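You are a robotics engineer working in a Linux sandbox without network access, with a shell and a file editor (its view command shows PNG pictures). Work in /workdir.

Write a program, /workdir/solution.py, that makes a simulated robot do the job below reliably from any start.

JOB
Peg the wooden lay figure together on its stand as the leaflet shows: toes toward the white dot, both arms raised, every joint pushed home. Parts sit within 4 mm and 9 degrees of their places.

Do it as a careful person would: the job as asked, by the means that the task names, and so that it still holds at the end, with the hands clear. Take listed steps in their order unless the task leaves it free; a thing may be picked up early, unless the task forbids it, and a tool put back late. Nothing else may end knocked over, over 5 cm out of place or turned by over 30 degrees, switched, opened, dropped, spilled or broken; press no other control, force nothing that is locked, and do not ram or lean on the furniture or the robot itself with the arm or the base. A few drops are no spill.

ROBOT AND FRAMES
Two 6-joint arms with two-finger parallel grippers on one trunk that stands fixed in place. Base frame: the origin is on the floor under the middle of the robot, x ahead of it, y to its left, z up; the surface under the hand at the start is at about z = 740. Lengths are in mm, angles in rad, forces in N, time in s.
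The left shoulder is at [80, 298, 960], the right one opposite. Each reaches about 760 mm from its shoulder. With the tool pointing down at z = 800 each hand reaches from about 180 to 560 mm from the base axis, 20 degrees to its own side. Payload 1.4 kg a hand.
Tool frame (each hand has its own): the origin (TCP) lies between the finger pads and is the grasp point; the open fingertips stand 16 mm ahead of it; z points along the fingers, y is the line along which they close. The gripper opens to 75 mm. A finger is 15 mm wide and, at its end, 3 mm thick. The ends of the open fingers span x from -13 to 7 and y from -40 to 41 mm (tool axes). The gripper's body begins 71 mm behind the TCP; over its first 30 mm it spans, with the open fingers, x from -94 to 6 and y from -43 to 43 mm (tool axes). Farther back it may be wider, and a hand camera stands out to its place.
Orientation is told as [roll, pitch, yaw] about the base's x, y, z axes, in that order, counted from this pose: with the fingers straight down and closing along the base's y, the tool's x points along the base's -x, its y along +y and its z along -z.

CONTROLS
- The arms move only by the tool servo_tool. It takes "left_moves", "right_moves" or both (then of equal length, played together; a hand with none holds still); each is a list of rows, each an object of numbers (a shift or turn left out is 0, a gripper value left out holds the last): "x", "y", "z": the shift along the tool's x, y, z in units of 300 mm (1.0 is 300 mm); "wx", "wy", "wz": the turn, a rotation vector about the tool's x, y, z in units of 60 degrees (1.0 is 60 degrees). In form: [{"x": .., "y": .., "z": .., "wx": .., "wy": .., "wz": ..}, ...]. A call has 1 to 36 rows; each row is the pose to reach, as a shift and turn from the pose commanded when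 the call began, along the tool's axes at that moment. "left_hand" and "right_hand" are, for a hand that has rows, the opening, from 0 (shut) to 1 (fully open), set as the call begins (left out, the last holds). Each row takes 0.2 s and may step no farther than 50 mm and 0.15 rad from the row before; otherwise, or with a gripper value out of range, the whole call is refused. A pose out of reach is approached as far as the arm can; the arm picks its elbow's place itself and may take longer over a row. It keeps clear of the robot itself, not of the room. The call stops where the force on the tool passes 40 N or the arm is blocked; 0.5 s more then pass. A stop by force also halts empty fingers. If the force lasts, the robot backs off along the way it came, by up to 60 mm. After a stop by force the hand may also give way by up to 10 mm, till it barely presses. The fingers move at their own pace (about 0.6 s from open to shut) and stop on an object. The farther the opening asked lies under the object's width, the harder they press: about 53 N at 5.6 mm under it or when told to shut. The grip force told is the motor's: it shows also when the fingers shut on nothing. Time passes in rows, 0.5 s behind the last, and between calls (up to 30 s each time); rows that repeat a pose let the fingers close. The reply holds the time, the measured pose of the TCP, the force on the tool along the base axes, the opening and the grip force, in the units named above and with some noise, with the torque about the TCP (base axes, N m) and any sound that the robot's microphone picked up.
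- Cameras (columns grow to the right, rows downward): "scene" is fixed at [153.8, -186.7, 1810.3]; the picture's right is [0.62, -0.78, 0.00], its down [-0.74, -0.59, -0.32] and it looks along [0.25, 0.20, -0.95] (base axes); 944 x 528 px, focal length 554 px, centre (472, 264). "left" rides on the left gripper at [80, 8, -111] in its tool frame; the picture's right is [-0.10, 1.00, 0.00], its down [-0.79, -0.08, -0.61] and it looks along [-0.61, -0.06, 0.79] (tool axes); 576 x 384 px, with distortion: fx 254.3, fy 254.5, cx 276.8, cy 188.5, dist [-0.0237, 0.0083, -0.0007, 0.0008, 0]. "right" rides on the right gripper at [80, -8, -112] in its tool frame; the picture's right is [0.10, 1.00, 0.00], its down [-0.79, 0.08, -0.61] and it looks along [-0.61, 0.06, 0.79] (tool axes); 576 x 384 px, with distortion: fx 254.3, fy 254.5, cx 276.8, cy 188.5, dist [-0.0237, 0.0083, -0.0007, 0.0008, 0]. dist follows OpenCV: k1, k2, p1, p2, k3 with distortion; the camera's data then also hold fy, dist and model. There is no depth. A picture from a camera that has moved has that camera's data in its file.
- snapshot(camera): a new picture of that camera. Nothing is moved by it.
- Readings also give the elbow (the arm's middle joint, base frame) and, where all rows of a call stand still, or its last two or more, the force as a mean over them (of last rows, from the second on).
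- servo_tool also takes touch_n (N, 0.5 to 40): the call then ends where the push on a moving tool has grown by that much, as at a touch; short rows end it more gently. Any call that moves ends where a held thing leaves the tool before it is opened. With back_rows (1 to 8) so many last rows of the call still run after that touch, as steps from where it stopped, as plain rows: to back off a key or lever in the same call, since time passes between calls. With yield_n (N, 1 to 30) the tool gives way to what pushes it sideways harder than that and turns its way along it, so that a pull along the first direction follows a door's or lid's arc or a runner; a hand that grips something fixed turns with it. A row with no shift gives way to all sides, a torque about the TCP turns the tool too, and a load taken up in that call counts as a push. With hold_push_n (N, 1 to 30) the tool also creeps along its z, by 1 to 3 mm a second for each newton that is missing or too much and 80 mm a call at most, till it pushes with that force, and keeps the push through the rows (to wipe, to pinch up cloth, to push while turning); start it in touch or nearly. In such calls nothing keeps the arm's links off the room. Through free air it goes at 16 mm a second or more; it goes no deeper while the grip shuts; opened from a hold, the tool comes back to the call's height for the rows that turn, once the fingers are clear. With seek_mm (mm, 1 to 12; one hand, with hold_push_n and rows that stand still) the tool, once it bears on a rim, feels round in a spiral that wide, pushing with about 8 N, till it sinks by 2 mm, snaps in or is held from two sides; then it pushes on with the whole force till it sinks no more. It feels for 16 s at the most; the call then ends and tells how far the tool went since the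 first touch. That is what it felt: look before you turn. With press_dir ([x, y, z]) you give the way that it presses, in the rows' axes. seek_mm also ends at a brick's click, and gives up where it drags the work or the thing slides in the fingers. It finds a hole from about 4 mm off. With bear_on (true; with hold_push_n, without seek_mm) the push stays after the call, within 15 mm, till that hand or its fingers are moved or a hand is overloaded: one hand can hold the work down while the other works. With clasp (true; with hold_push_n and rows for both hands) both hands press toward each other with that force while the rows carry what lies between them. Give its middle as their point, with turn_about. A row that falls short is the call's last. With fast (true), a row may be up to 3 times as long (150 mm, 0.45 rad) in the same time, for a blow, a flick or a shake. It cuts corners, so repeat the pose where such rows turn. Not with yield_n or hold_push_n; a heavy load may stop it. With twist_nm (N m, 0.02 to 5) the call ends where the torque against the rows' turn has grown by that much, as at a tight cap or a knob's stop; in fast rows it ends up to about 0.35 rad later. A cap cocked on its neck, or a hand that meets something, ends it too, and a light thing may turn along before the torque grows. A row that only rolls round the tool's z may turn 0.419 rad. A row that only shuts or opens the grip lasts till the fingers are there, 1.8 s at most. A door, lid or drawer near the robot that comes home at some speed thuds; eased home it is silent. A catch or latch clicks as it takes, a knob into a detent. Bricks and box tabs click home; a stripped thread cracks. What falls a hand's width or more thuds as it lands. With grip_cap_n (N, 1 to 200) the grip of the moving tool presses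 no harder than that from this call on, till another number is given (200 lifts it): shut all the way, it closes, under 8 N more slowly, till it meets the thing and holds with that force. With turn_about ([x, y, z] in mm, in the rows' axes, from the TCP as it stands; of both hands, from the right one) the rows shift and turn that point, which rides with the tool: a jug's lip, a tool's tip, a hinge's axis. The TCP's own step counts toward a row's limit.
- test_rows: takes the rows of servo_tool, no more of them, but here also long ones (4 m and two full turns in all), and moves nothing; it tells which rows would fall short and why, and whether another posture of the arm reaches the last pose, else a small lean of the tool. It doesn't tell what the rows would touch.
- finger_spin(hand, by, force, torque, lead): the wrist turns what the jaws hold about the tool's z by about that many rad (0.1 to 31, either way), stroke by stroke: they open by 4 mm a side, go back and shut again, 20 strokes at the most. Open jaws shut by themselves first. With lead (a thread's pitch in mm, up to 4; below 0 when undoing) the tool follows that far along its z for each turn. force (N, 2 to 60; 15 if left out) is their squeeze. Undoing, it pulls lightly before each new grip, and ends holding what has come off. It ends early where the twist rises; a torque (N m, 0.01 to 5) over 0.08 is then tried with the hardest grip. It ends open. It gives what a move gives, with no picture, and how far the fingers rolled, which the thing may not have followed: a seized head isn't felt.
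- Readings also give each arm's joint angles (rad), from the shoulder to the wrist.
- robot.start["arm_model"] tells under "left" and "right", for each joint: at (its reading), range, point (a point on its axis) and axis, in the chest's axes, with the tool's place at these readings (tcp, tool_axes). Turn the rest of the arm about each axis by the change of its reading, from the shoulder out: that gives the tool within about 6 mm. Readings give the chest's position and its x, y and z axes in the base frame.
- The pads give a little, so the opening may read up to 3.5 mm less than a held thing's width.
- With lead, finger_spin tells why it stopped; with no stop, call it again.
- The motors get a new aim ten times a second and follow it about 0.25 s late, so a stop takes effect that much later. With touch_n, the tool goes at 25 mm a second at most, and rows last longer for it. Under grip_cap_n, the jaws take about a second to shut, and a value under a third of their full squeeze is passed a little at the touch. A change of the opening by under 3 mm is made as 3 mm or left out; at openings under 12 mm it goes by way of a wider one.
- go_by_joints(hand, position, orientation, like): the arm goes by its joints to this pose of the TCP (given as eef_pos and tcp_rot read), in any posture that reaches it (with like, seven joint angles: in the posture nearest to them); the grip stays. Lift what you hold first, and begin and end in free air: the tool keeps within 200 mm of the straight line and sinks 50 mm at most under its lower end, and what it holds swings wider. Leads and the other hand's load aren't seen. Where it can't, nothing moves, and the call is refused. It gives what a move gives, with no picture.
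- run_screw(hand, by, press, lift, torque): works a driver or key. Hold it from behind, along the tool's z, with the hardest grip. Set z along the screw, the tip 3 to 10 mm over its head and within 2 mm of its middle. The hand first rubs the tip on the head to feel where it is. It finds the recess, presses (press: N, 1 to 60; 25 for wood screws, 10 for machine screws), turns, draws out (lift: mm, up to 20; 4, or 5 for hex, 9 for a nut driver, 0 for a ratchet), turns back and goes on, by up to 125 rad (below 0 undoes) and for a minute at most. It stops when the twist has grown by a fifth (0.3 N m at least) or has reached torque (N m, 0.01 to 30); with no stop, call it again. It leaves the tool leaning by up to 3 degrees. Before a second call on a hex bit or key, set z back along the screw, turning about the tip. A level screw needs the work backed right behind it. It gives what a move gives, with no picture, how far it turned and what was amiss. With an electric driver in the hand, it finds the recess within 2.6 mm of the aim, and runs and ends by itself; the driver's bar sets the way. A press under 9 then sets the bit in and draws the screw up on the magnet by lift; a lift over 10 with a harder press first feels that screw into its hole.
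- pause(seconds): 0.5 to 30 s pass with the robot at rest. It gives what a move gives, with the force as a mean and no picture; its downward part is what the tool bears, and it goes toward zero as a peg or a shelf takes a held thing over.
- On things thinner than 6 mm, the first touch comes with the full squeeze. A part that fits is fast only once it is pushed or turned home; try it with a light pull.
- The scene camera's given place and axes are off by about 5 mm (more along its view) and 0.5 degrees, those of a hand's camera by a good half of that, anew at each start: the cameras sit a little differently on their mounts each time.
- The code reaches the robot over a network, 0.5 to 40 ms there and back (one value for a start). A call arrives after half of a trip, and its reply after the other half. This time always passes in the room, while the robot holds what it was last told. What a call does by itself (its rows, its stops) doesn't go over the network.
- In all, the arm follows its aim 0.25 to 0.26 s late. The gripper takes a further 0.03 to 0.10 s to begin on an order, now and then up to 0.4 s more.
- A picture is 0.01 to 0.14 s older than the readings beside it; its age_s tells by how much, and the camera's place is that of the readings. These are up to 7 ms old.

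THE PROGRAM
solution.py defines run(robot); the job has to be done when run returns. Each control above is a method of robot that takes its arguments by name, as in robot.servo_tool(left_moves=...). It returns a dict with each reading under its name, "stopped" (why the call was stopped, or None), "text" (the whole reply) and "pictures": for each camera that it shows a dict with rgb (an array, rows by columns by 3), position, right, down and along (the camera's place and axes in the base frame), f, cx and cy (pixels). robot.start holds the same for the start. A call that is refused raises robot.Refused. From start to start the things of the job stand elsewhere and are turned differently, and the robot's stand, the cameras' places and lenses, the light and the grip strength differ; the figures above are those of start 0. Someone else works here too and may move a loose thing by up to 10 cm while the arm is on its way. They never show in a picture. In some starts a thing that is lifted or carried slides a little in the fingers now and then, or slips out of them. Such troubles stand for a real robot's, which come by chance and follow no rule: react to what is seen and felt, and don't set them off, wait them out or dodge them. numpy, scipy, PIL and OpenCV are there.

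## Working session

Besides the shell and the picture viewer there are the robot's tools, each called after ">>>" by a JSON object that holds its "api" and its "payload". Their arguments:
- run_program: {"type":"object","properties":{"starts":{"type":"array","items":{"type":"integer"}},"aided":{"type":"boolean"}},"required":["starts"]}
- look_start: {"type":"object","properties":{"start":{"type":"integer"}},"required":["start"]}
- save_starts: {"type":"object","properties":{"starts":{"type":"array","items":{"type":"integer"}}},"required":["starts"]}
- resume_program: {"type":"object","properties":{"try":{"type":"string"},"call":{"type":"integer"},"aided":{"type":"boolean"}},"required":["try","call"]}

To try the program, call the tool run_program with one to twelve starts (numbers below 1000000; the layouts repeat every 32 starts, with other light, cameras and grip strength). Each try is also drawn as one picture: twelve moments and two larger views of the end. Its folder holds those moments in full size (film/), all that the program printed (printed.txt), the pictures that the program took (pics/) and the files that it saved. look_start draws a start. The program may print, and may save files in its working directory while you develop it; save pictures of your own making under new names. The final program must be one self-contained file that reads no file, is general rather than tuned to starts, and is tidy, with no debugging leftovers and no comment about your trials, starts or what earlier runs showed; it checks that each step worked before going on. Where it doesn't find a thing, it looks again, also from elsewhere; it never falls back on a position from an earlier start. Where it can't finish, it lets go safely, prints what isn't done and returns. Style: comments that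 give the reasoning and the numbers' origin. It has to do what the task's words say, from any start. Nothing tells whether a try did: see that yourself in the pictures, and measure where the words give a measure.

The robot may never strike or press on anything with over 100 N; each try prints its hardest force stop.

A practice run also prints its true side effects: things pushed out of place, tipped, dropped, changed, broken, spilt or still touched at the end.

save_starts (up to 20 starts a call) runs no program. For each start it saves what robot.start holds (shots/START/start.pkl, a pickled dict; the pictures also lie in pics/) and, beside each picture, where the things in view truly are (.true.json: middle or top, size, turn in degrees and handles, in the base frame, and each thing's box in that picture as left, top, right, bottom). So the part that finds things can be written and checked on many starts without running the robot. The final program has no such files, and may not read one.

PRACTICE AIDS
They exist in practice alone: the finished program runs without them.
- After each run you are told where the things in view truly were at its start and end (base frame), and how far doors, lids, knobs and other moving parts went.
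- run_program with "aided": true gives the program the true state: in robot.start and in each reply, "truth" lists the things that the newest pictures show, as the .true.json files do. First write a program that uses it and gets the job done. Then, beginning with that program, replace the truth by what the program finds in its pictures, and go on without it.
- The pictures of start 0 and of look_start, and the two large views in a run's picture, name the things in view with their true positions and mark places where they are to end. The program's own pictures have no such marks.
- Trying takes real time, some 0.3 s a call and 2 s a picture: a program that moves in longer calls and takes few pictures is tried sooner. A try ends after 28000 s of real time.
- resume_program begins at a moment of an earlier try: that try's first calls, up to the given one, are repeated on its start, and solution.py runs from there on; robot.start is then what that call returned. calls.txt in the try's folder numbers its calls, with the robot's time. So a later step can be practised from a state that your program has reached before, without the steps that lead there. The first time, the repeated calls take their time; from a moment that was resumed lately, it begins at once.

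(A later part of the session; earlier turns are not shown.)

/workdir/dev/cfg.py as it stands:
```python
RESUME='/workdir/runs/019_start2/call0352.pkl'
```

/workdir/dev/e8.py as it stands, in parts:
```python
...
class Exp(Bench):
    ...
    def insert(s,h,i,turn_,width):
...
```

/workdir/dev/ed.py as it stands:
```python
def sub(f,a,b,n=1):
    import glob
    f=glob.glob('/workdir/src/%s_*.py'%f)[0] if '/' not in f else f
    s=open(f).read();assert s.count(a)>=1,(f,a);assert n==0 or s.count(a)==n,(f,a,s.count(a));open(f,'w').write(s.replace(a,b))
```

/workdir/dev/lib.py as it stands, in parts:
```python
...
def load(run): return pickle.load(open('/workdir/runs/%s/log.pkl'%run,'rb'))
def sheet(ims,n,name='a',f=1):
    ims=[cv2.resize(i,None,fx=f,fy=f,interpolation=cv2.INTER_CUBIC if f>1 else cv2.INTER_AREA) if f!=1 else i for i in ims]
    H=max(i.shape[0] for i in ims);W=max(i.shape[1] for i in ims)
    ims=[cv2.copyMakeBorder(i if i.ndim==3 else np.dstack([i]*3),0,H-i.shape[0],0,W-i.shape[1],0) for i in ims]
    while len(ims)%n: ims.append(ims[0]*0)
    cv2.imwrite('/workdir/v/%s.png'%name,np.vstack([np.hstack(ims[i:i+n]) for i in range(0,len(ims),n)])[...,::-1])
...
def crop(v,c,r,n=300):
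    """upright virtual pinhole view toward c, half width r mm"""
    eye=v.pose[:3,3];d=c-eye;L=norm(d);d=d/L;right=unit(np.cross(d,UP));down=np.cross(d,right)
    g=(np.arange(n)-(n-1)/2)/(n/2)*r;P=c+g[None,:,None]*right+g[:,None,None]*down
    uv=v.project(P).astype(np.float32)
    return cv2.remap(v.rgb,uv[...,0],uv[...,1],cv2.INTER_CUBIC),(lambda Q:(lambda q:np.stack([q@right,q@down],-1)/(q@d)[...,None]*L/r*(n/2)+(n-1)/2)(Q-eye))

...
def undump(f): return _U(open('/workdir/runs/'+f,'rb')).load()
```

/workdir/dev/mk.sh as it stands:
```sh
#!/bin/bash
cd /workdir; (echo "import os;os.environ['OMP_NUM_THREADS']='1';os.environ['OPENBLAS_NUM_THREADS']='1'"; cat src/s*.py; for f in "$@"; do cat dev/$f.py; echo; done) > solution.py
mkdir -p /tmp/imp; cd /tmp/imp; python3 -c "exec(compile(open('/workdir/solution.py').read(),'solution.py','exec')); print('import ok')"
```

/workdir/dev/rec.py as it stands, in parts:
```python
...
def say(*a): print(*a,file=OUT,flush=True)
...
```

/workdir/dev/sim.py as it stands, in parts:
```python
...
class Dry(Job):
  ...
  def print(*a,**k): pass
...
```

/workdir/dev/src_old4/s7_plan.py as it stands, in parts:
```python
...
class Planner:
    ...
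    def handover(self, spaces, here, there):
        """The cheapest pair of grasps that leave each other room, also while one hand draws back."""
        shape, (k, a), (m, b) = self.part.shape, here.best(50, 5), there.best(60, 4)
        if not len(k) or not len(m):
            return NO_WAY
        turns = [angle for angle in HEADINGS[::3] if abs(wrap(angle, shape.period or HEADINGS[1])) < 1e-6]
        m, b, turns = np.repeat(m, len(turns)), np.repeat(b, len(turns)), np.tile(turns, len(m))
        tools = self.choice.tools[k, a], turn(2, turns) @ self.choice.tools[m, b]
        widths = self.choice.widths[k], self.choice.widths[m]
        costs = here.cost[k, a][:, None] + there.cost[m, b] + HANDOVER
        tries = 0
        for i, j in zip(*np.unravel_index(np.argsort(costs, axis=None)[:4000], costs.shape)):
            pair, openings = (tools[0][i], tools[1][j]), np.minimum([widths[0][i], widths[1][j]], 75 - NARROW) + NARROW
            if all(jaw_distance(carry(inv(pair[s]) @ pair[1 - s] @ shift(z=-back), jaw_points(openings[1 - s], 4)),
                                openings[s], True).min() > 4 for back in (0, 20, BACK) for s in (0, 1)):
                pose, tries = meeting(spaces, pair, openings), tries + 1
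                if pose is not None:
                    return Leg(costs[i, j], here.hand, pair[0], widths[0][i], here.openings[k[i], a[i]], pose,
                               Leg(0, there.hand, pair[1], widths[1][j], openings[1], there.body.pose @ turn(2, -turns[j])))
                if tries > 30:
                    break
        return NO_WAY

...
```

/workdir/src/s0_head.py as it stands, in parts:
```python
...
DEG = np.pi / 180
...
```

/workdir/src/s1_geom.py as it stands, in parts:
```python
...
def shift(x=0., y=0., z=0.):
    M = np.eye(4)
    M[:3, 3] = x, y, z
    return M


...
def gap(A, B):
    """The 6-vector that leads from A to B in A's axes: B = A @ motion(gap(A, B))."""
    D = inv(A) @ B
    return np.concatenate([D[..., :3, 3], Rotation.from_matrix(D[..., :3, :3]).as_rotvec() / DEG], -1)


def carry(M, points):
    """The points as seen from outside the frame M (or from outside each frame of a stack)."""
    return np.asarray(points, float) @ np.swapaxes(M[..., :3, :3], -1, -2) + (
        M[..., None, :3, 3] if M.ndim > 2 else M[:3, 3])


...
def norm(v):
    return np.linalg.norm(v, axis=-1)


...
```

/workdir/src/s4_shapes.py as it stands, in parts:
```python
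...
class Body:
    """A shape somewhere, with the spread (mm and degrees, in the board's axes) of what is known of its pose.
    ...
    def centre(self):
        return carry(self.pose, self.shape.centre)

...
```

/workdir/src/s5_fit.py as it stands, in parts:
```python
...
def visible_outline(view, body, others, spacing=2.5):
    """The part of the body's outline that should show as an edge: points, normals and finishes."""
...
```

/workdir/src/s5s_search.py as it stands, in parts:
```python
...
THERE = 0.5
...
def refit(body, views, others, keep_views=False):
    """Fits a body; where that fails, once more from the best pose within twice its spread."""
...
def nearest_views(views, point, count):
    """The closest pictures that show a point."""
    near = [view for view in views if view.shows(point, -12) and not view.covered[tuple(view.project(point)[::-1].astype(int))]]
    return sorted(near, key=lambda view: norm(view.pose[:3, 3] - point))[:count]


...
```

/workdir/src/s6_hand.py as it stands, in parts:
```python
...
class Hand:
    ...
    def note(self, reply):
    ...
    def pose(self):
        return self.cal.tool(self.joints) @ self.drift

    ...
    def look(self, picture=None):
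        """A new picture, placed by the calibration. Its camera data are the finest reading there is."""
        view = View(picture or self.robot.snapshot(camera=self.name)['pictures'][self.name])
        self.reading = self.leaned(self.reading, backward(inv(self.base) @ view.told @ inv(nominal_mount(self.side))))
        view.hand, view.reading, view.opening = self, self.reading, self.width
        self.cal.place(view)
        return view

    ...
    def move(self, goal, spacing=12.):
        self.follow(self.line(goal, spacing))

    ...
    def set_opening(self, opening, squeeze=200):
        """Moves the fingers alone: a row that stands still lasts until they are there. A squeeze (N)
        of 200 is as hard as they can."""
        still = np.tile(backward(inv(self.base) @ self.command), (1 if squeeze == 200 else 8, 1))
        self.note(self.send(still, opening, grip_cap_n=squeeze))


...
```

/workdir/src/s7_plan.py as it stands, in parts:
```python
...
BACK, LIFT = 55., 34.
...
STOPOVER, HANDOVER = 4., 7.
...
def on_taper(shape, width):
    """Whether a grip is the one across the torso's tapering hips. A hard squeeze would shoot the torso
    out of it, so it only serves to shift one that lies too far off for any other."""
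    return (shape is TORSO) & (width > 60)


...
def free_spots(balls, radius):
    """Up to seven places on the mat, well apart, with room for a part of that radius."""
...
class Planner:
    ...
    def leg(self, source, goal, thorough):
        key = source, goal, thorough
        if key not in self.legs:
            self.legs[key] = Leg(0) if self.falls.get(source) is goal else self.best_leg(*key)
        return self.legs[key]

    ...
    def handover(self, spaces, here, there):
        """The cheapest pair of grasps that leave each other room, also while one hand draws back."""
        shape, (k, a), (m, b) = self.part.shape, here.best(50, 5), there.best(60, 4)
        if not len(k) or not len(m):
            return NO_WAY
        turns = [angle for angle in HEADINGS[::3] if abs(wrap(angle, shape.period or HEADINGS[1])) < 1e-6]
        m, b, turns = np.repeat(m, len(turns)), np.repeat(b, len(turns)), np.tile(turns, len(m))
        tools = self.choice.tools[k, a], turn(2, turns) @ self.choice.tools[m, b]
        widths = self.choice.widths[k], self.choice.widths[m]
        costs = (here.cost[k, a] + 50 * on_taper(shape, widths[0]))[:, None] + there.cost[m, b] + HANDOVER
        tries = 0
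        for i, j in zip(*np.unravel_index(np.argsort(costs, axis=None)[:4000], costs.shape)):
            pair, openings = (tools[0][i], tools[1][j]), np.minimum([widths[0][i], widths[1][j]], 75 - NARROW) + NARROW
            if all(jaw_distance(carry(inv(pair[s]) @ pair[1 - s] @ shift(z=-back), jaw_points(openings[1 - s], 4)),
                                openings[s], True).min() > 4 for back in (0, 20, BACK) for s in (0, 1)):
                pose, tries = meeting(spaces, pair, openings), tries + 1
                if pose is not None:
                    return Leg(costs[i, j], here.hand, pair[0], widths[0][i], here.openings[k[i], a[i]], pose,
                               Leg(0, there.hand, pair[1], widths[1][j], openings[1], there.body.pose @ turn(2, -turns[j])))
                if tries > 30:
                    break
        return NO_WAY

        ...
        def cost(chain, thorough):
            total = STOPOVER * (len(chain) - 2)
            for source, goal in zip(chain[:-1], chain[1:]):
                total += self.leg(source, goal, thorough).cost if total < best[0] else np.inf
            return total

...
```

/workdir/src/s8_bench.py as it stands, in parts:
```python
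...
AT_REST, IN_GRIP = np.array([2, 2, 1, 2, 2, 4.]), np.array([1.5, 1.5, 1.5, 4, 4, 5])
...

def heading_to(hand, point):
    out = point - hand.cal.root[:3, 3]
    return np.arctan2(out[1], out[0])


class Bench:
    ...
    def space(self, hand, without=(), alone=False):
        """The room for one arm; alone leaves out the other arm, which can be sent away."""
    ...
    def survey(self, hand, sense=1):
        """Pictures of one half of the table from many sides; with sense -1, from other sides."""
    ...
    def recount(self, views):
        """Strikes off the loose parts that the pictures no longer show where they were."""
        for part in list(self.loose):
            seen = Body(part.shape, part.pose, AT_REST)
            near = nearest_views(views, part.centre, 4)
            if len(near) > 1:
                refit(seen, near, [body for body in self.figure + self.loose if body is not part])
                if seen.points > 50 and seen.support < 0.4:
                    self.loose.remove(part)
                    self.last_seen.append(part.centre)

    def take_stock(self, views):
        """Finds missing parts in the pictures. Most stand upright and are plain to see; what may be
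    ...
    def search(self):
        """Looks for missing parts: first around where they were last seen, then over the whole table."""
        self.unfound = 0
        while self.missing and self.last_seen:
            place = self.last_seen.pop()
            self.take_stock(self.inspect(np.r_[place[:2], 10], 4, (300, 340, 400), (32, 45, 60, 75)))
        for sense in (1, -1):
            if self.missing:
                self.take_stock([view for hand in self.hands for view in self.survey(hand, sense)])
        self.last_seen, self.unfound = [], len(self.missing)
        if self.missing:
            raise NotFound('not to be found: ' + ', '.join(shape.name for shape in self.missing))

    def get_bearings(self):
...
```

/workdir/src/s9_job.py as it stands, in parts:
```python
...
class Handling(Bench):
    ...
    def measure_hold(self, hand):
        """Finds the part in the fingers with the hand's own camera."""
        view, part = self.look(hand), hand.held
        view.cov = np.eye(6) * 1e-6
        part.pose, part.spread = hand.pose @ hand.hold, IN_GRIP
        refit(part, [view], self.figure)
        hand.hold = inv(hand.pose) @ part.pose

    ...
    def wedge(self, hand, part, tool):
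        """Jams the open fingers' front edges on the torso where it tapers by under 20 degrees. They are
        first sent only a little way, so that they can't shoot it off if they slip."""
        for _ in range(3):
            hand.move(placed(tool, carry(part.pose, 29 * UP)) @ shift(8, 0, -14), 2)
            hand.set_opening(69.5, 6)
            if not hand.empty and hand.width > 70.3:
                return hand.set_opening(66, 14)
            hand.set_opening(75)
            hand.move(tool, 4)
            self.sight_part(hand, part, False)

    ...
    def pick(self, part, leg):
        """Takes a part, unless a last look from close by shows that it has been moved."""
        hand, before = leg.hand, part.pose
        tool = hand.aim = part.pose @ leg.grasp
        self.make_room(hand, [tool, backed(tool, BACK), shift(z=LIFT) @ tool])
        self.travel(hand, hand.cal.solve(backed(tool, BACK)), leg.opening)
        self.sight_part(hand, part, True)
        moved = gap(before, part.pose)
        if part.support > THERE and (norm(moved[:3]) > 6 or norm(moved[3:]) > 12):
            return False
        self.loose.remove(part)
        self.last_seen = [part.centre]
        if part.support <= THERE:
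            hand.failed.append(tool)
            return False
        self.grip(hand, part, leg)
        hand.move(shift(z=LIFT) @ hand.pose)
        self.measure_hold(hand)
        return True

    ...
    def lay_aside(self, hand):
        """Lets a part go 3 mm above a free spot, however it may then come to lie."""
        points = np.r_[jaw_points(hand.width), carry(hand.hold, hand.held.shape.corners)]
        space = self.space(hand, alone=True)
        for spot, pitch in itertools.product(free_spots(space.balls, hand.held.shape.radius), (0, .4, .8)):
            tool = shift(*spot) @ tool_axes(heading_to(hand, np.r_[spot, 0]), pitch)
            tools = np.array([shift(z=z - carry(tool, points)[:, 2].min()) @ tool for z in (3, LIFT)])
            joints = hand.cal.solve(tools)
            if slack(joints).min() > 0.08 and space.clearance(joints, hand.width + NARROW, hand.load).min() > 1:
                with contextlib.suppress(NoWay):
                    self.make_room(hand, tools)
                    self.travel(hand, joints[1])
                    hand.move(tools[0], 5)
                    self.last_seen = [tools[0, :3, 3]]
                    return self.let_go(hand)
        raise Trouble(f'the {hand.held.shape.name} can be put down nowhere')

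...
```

```bash
cd /workdir; ls runs/027_start2/*.pkl | xargs -n1 basename | tr '\n' ' '; ls runs/027_start2/pics | sed -n '1,4p' | tr '\n' ' '; cat > dev/replay.py <<'E'
exec(open('/workdir/dev/lib.py').read())
import json
class Aid(Job): pass
def picture(f):
    d=json.load(open(f[:-4]+'.json'));d['rgb']=cv2.imread(f)[...,::-1].copy();return d
def rebuild(run,pkl,a,b):
    """state at pkl, and views of calls a..b (numbered as in the log)"""
    s=undump('%s/call%04d.pkl'%(run,pkl));L=load(run);V=[]
    snaps=[e for e in L if e['kind']=='snapshot'];F=sorted(f for f in glob.glob('/workdir/runs/%s/pics/*.png'%run) if not f.split('/')[-1].startswith('000'))[-len(snaps):]
    k=0
    for e in L[1:]:
        if e['kind']=='snapshot':
            f=F[k];k+=1
            if a<=e['n']<=b and e['kw']['camera']!='scene':
                assert e['kw']['camera'] in f,(f,e['n'])
                V.append(s.look(s.hands[e['kw']['camera']=='right'],picture(f)))
        elif pkl<e['n']<=b and 'left_grip_width' in e['r']:
            for h in s.hands: h.note(e['r'])
    return s,V
def overlay(v,c,bodies,r=70,n=300):
    im,P=crop(v,np.array(c,float),r,n);im=im.copy()
    for b,col in zip(bodies,[(0,255,0),(255,0,0),(0,128,255),(255,255,0)]*5):
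        for p in P(carry(b.pose,visible_outline(v,b,[],1.5)[0])): cv2.circle(im,tuple(int(x) for x in p),1,col,-1)
    return im
E
cat > /tmp/t.py <<'E'
exec(open('/workdir/dev/replay.py').read())
s,V=rebuild('027_start2',430,431,479);c=np.array([-55,-185,15.]);near=nearest_views(V,c,8)
arm=min(s.loose,key=lambda b:norm(b.centre-c));print(len(V),arm.shape.name,arm.centre)
for vs in (V[:4],V[4:]):
    seen=Body(arm.shape,arm.pose,AT_REST);refit(seen,nearest_views(vs,arm.centre,4),[]);print(seen.support,seen.points,seen.centre,seen.tilt/DEG)
sheet([overlay(v,c,[arm,seen]) for v in near[:4]],4,'a')
E
python3 /tmp/t.py
```

```text
call0352.pkl call0364.pkl call0377.pkl call0391.pkl call0413.pkl call0416.pkl call0430.pkl call0517.pkl log.pkl 390_right.json 390_right.png 392_left.json 392_left.png 22 arm [ -62.25 -182.45   14.08]
0.6363636363636364 149 [ -66.64 -169.92   13.42] 4.999065949343566
0.4866666666666667 295 [ -67.83 -169.95   17.29] 11.94602414297803
```

View /workdir/v/a.png

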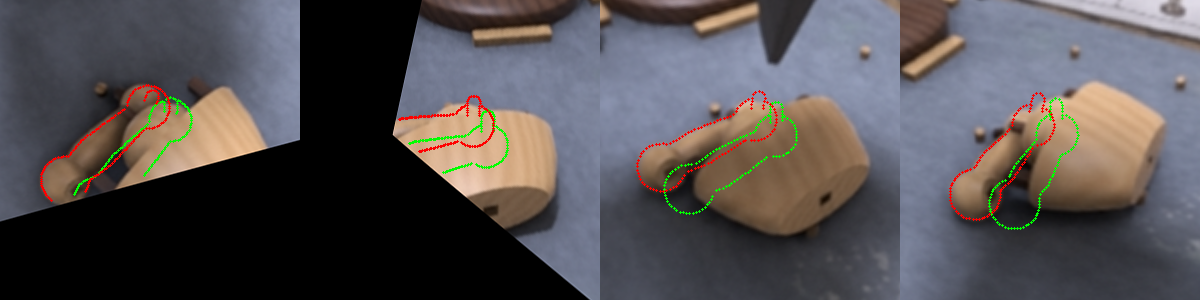

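```bash
cd /workdir; python3 - <<'E'
import sys;sys.path.insert(0,'dev')
from ed import sub
sub('s8','''                if seen.points > 50 and seen.support < 0.4:
''','''                if seen.points > 50 and (seen.support < THERE or moved(part.pose, seen.pose)):
''')
sub('s8','''def heading_to(''','''def moved(before, after):
    """Whether two sightings of a part differ by more than their errors."""
    change = gap(before, after)
    return norm(change[:3]) > 6 or norm(change[3:]) > 12


def heading_to(''')
sub('s9','''        moved = gap(before, part.pose)
        if part.support > THERE and (norm(moved[:3]) > 6 or norm(moved[3:]) > 12):
''','''        if part.support > THERE and moved(before, part.pose):
''')
sub('s8','''        """Looks for missing parts: first around where they were last seen, then over the whole table."""
''','''        """Looks for missing parts: first around where they were last seen, then over the whole table.
        The last round begins from nothing, in case one part has been taken for another."""
''')
sub('s8','''            if self.missing:
                self.take_stock([view for hand in self.hands for view in self.survey(hand, sense)])
''','''            if self.missing:
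                views = [view for hand in self.hands for view in self.survey(hand, sense)]
                if sense < 0:
                    self.loose = []
                self.take_stock(views)
''')
sub('s7','''        costs = (here.cost[k, a] + 50 * on_taper(shape, widths[0]))[:, None] + there.cost[m, b] + HANDOVER
''','''        costs = here.cost[k, a][:, None] + there.cost[m, b] + HANDOVER
''')
sub('s7','''        if not len(k) or not len(m):
''','''        firm = ~on_taper(shape, self.choice.widths[k])
        k, a = k[firm], a[firm]
        if not len(k) or not len(m):
''')
sub('s9','''        for spot, pitch in itertools.product(free_spots(space.balls, hand.held.shape.radius), (0, .4, .8)):
''','''        pitches = sorted((0, .2, .4, .6, .8), key=lambda pitch: abs(np.cos(pitch) + hand.pose[2, 2]))
        for pitch, spot in itertools.product(pitches, free_spots(space.balls, hand.held.shape.radius)):
''')
E
cat > /tmp/t.py <<'E'
exec(open('/workdir/dev/replay.py').read())
s,V=rebuild('027_start2',430,431,479);s.inspect=lambda p,*a:nearest_views(V,p,3)
for vs in (V[:4],V[4:]):
    s.take_stock(vs);print([x.name for x in s.missing],[(b.shape.name,b.centre.round(),round(b.tilt/DEG),round(b.support,2)) for b in s.loose[-2:]])
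E
python3 /tmp/t.py; dev/mk.sh rec state tiles aid cfg
```

```text
[] [('arm', array([ -69., -162.,    7.]), 115, np.float64(0.82)), ('torso', array([ -49., -195.,   19.]), 89, np.float64(0.8))]
[] [('arm', array([ -69., -162.,    7.]), 115, np.float64(0.82)), ('torso', array([ -49., -195.,   19.]), 89, np.float64(0.8))]
import ok
```

>>> {"api": "resume_program", "payload": {"try": "019_start2", "call": 352, "aided": true}}

```text
start 2: the program ran to its end; ended at 832 s after 225 calls; force stops 0; side effects: none; picture: runs/028_start2/film.png
truly, at the start (base frame, mm): figure foot middle [567.0, 299.0, 767.0], turned 173.0 degrees; figure foot middle [558.0, -162.0, 767.0], turned -21.0 degrees; figure shin middle [529.0, 416.0, 788.0], turned 13.0 degrees; figure shin middle [380.0, -52.0, 788.0], turned -83.0 degrees; figure thigh middle [671.0, 367.0, 779.0], turned -156.0 degrees; figure thigh middle [503.0, -291.0, 790.0], turned 129.0 degrees; figure pelvis middle [340.0, -114.0, 775.0], turned -24.0 degrees; figure waist ball middle [678.0, 88.0, 757.0], turned 91.0 degrees; figure torso middle [710.0, 411.0, 759.0], turned 84.0 degrees; figure neck middle [685.0, 260.0, 754.0], turned -147.0 degrees; figure head middle [463.0, 34.0, 773.0], turned -176.0 degrees; figure arm middle [695.0, 200.0, 755.0], turned 135.0 degrees; figure arm middle [496.0, -103.0, 766.0], turned 10.0 degrees; figure forearm middle [483.0, 192.0, 779.0], turned -48.0 degrees; figure forearm middle [392.0, -205.0, 779.0], turned -97.0 degrees; figure hand middle [452.0, 482.0, 746.0], turned 1.0 degrees
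truly, at the end (base frame, mm): figure foot middle [544.0, 61.0, 787.0], turned -90.0 degrees; figure foot middle [544.0, 99.0, 787.0], turned -90.0 degrees; figure shin middle [558.0, 99.0, 829.0], turned 1.0 degrees; figure shin middle [558.0, 61.0, 829.0], turned 31.0 degrees; figure thigh middle [558.0, 99.0, 893.0], turned 101.0 degrees; figure thigh middle [558.0, 60.0, 893.0], turned 151.0 degrees; figure pelvis middle [558.0, 80.0, 944.0], turned 89.0 degrees; figure waist ball middle [558.0, 80.0, 973.0], turned 92.0 degrees; figure torso middle [765.0, 420.0, 759.0], turned 90.0 degrees; figure neck middle [685.0, 260.0, 754.0], turned -147.0 degrees; figure head middle [463.0, 34.0, 773.0], turned -176.0 degrees; figure arm middle [695.0, 200.0, 755.0], turned 135.0 degrees; figure arm middle [496.0, -103.0, 766.0], turned 10.0 degrees; figure forearm middle [483.0, 192.0, 779.0], turned -49.0 degrees; figure forearm middle [392.0, -205.0, 779.0], turned -97.0 degrees; figure hand middle [452.0, 482.0, 746.0], turned 1.0 degrees
Setback: the fingers closed to 65.3 mm on the torso, not to 70.
Setback: the torso has left the left hand.
Setback: the fingers closed to 75.0 mm on the torso, not to 70.
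Setback: the left arm does not reach.
Setback: the left arm does not reach.
Setback: the left arm does not reach.
Setback: no grasp gets the torso to its place.
Setback: no grasp gets the torso to its place.
Setback: no grasp gets the torso to its place.
Not done, or not seen to be home: torso, neck, head, arm, arm, forearm, forearm, hand, hand.
```

```bash
cd /workdir; python3 dev/sum.py 028 | cut -c1-260
```

```text
== 028_start2
352 torsoL p135 w70
TROUBLE the fingers closed to 65.3 mm on the torso, not to 70 call 363 t 510 [109 336 61] [-12 -98 247]
AUDIT call 377 t 536 unseated [] loose 8
STOCK 4 views; wanted ['torso'] lost [] found 1 tors(172 331 t85 s0.76) call 391 t 560
391 torsoL p135 w70
TROUBLE the torso has left the left hand call 402 t 577 [154 334 45] [-27 -128 139]
AUDIT call 416 t 603 unseated [] loose 8
STOCK 4 views; wanted ['torso'] lost [] found 1 tors(189 333 t85 s0.75) call 430 t 628
430 torsoL p135 w70
TROUBLE the fingers closed to 75.0 mm on the torso, not to 70 call 452 t 659 [132 332 65] [-26 -128 136]
AUDIT call 466 t 686 unseated [] loose 8
STOCK 4 views; wanted ['torso'] lost [] found 1 tors(204 340 t86 s0.87) call 480 t 704
480 torsoL p138 w70
TROUBLE the left arm does not reach call 485 t 710 [172 339 17] [-24 -127 139]
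STOCK 4 views; wanted ['torso'] lost [] found 1 tors(204 340 t86 s0.88) call 501 t 733
501 torsoL p138 w70
TROUBLE the left arm does not reach call 506 t 739 [172 340 17] [-312 -472 253]
STOCK 4 views; wanted ['torso'] lost [] found 1 tors(205 340 t86 s0.87) call 521 t 758
521 torsoL p137 w70
TROUBLE the left arm does not reach call 527 t 766 [172 337 16] [-312 -472 253]
STOCK 4 views; wanted ['torso'] lost [] found 1 tors(204 340 t86 s0.73) call 542 t 785
TROUBLE no grasp gets the torso to its place call 542 t 785 [74 219 158] [-312 -472 253]
STOCK 4 views; wanted ['torso'] lost [] found 1 tors(207 340 t86 s0.79) call 556 t 802
TROUBLE no grasp gets the torso to its place call 556 t 802 [75 216 154] [-312 -472 253]
STOCK 4 views; wanted ['torso'] lost ['neck'] found 2 tors(205 340 t86 s0.73) neck(126 181 t2 s0.80) call 576 t 828
TROUBLE no grasp gets the torso to its place call 576 t 828 [3 177 122] [-312 -472 253]
END 8 call 577 t 832 cpu 36 MB 216
```

```bash
cd /workdir; python3 - <<'E'
exec(open('/workdir/dev/lib.py').read())
for r in ('025_start2','026_start2','027_start2','028_start2'):
  L=load(r);print(r,end=' ')
  for i,e in enumerate(L[1:],1):
    if e['kw'].get('grip_cap_n',200)<200: print('[%d cap%d w%.1f f%.1f z%.1f→%.1f]'%(e['n'],e['kw']['grip_cap_n'],e['r']['left_grip_width'],e['r']['left_finger_force'],L[i-1]['r'].get('left_eef_pos',[0,0,0])[2],e['r']['left_eef_pos'][2]),end=' ')
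  print()
E
```

```text
025_start2 [361 cap6 w72.2 f6.6 z0.0→761.4] 
026_start2 [361 cap6 w73.6 f8.8 z0.0→761.0] [363 cap14 w73.6 f8.9 z0.0→761.1] 
027_start2 [360 cap6 w73.0 f5.2 z761.8→762.1] [361 cap14 w65.3 f0.7 z762.1→760.7] [398 cap6 w73.4 f8.6 z760.1→760.0] [399 cap14 w73.4 f8.5 z760.0→760.0] 
028_start2 [360 cap6 w73.0 f5.3 z761.5→762.0] [361 cap14 w65.3 f0.8 z762.0→761.5] [399 cap6 w73.0 f4.6 z761.3→761.8] [400 cap14 w70.1 f11.3 z761.8→763.3] [437 cap6 w69.4 f0.1 z759.3→759.1] [442 cap6 w69.3 f0.8 z760.7→760.4] [447 cap6 w69.1 f0.9 z761.8→762.5] 
```

```bash
cd /workdir; python3 - <<'E'
import sys;sys.path.insert(0,'dev')
from ed import sub
sub('s9','''            hand.set_opening(69.5, 6)
            if not hand.empty and hand.width > 70.3:
                return hand.set_opening(66, 14)
''','''            hand.set_opening(68.5, 6)
            if not hand.empty:
                return
''')
sub('s9','''        first sent only a little way, so that they can't shoot it off if they slip."""''','''        sent only a little way, so that they can't shoot it off if they slip."""''')
sub('s9','''        hand.move(shift(z=LIFT) @ hand.pose)
        self.measure_hold(hand)
        return True''','''        hand.move(shift(z=LIFT) @ hand.pose, 4 if on_taper(part.shape, leg.width) else 12)
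        self.measure_hold(hand)
        return True''')
E
cat >> dev/cfg.py <<'E'
_rec=Aid.recover
def rec2(s,t):
    s.nt=getattr(s,'nt',0)+(len(s.seated)==8)
    if s.nt>3: say('TROUBLE',t);raise Done
    _rec(s,t)
Aid.recover=rec2
E
dev/mk.sh rec state tiles aid cfg
```

```text
import ok
```

>>> {"api": "resume_program", "payload": {"try": "019_start2", "call": 352, "aided": true}}

```text
start 2: the program ran to its end; ended at 1056 s after 450 calls; force stops 0; side effects: none; picture: runs/029_start2/film.png
truly, at the start (base frame, mm): figure foot middle [567.0, 299.0, 767.0], turned 173.0 degrees; figure foot middle [558.0, -162.0, 767.0], turned -21.0 degrees; figure shin middle [529.0, 416.0, 788.0], turned 13.0 degrees; figure shin middle [380.0, -52.0, 788.0], turned -83.0 degrees; figure thigh middle [671.0, 367.0, 779.0], turned -156.0 degrees; figure thigh middle [503.0, -291.0, 790.0], turned 129.0 degrees; figure pelvis middle [340.0, -114.0, 775.0], turned -24.0 degrees; figure waist ball middle [678.0, 88.0, 757.0], turned 91.0 degrees; figure torso middle [710.0, 411.0, 759.0], turned 84.0 degrees; figure neck middle [685.0, 260.0, 754.0], turned -147.0 degrees; figure head middle [463.0, 34.0, 773.0], turned -176.0 degrees; figure arm middle [695.0, 200.0, 755.0], turned 135.0 degrees; figure arm middle [496.0, -103.0, 766.0], turned 10.0 degrees; figure forearm middle [483.0, 192.0, 779.0], turned -48.0 degrees; figure forearm middle [392.0, -205.0, 779.0], turned -97.0 degrees; figure hand middle [452.0, 482.0, 746.0], turned 1.0 degrees
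truly, at the end (base frame, mm): figure foot middle [544.0, 61.0, 787.0], turned -90.0 degrees; figure foot middle [544.0, 99.0, 787.0], turned -90.0 degrees; figure shin middle [558.0, 99.0, 829.0], turned 1.0 degrees; figure shin middle [558.0, 61.0, 829.0], turned 31.0 degrees; figure thigh middle [558.0, 99.0, 893.0], turned 101.0 degrees; figure thigh middle [558.0, 60.0, 893.0], turned 151.0 degrees; figure pelvis middle [558.0, 80.0, 944.0], turned 89.0 degrees; figure waist ball middle [558.0, 80.0, 973.0], turned 90.0 degrees; figure torso middle [558.0, 80.0, 1013.0], turned 90.0 degrees; figure neck middle [558.0, 80.0, 1050.0], turned 176.0 degrees; figure head middle [558.0, 80.0, 1075.0], turned 143.0 degrees; figure arm middle [558.0, 139.0, 1032.0], turned 90.0 degrees; figure arm middle [558.0, 22.0, 1032.0], turned -90.0 degrees; figure forearm middle [559.0, 166.0, 1062.0], turned -125.0 degrees; figure forearm middle [557.0, -6.0, 1062.0], turned -112.0 degrees; figure hand middle [557.0, -7.0, 1096.0], turned -91.0 degrees
Setback: the torso has left the left hand.
The figure is complete.
```

```bash
cd /workdir; python3 dev/sum.py 029 | cut -c1-260
```

```text
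== 029_start2
352 torsoL p135 w70
TROUBLE the torso has left the left hand call 362 t 510 [133 339 27] [-12 -98 247]
AUDIT call 376 t 538 unseated [] loose 8
STOCK 4 views; wanted ['torso'] lost [] found 1 tors(162 336 t85 s0.75) call 390 t 563
390 torsoL p135 w70 =73.8 [-2 -5.9 -10.5 -0.2 2.5 6.4] 0.75
LAY
STOCK 4 views; wanted ['torso'] lost [] found 1 tors(-157 80 t85 s0.94) call 422 t 634
422 torsoL p98 w6 =4.6 [-1.8 -2 -0.7 1.2 0.6 1.3] 0.39 S8: 1.2,-1.8,14 -1.3,-0.4,14 -0.8,-0.1,15 -0.8,-0.2,6 -0.6,0.3,1 | 0.9,-0.2,0.8
455 neckL p45 w16 =14.7 [-1.2 -0.2 -1.8 0.1 -0.2 0] 0.90 S9: -0.0,-0.6,16 0.3,0.2,7 0.1,0.5,0 | 0.0,-0.0,-0.8
482 headL p52 w33 =31.5 [0.7 0.2 1.2 0.6 -3 -0] 0.85 S10: -0.8,-1.5,16 -0.3,-0.6,16 -0.1,0.2,6 -0.2,0.5,1 | -0.2,0.0,0.5
513 armL p45 w6 =4.5 [-1.5 0.4 0.9 1.2 0.5 -3] 0.92 S12: 0.8,-0.8,17 0.5,0.6,18 0.1,-0.3,8 0.1,-0.2,-0 | -0.1,-0.7,-0.2
543 armR p60 w6 =4.5 [-0 -0.2 0.5 -1.1 0.9 1.6] 0.92 S11: 1.4,-0.0,14 1.4,-1.6,16 -0.8,-1.0,21 0.3,-0.9,17 0.3,-0.2,8 -0.0,0.1,-0 | 0.3,0.2,-0.5
580 foreaL p60 w14 =12.5 [-0.6 -0.5 -0.5 -0.8 -1.1 -0.1] 0.90 S13: -0.3,0.2,15 -0.8,0.1,10 0.3,-2.6,14 -0.4,-0.6,15 -0.5,0.1,10 0.8,-2.0,15 2nd 0.9,-1.7,16 -1.5,0.5,16 -0.1,-0.0,16 0.1,0.2,9 -0.9,-0.7,16 -0.6,0.1,5 -0.0,-0.8,15 2nd -0.3,-0.6,16 0.5,-0.1,18 0.1
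677 foreaL p52 w14 =12.5 [4.2 4.3 1 3.7 -3.5 0] 0.91 S14: -0.7,0.6,17 0.3,-0.3,7 0.3,-0.5,1 0.1,-0.9,1 | 0.1,-0.0,-0.2
707 handL p52 w20 =20.3 [0.5 0.4 1.4 1.8 -1.5 -0.7] 0.78 S16: -0.4,0.5,16 0.6,0.4,8 0.5,-0.0,1 0.1,-0.2,0 0.2,0.1,0 -0.3,-0.0,1 | 0.1,0.1,0.3
742 handL p98 w22 =20.6 [-0.3 -1.3 0.5 -1 -0.3 -4.9] 0.84 S15: -1.0,1.5,17 2nd -2.5,2.1,17 -0.3,-0.8,16 0.1,-0.3,7 -0.0,-0.4,-0 -1.5,0.4,-1 0.2,-0.1,-0 -0.3,0.8,-0 | 0.3,0.1,0.2
AUDIT call 797 t 1048 unseated [] loose 0 0:[-0 -0 -1 -0.6 0.8 -0.4] s0.00 1:[-0.1 -0.7 -1.1 -0.7 0.2 -0] s0.00
END verdict [2.5 2] []
END 17 call 802 t 1056 cpu 60 MB 226
```

```bash
cd /workdir; ls; cat dev/cfg.py; cat dev/mk.sh; wc -l src/*; ls runs | tail -20
```

```text
__pycache__
dev
lay.py
pics
runs
shots
solution.py
src
start0
v
RESUME='/workdir/runs/019_start2/call0352.pkl'
_rec=Aid.recover
def rec2(s,t):
    s.nt=getattr(s,'nt',0)+(len(s.seated)==8)
    if s.nt>3: say('TROUBLE',t);raise Done
    _rec(s,t)
Aid.recover=rec2
#!/bin/bash
cd /workdir; (echo "import os;os.environ['OMP_NUM_THREADS']='1';os.environ['OPENBLAS_NUM_THREADS']='1'"; cat src/s*.py; for f in "$@"; do cat dev/$f.py; echo; done) > solution.py
mkdir -p /tmp/imp; cd /tmp/imp; python3 -c "exec(compile(open('/workdir/solution.py').read(),'solution.py','exec')); print('import ok')"
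    40 src/s0_head.py
   164 src/s1_geom.py
    95 src/s2_view.py
   240 src/s3_calib.py
   183 src/s4_shapes.py
   112 src/s5_fit.py
   266 src/s5s_search.py
   402 src/s6_hand.py
   312 src/s7_plan.py
   272 src/s8_bench.py
   316 src/s9_job.py
   186 src/s9z_run.py
  2588 total
017_start9
018_start0
018_start13
018_start9
019_start0
019_start1
019_start13
019_start2
019_start5
019_start9
020_start2
021_start2
022_start2
023_start2
024_start2
025_start2
026_start2
027_start2
028_start2
029_start2
```

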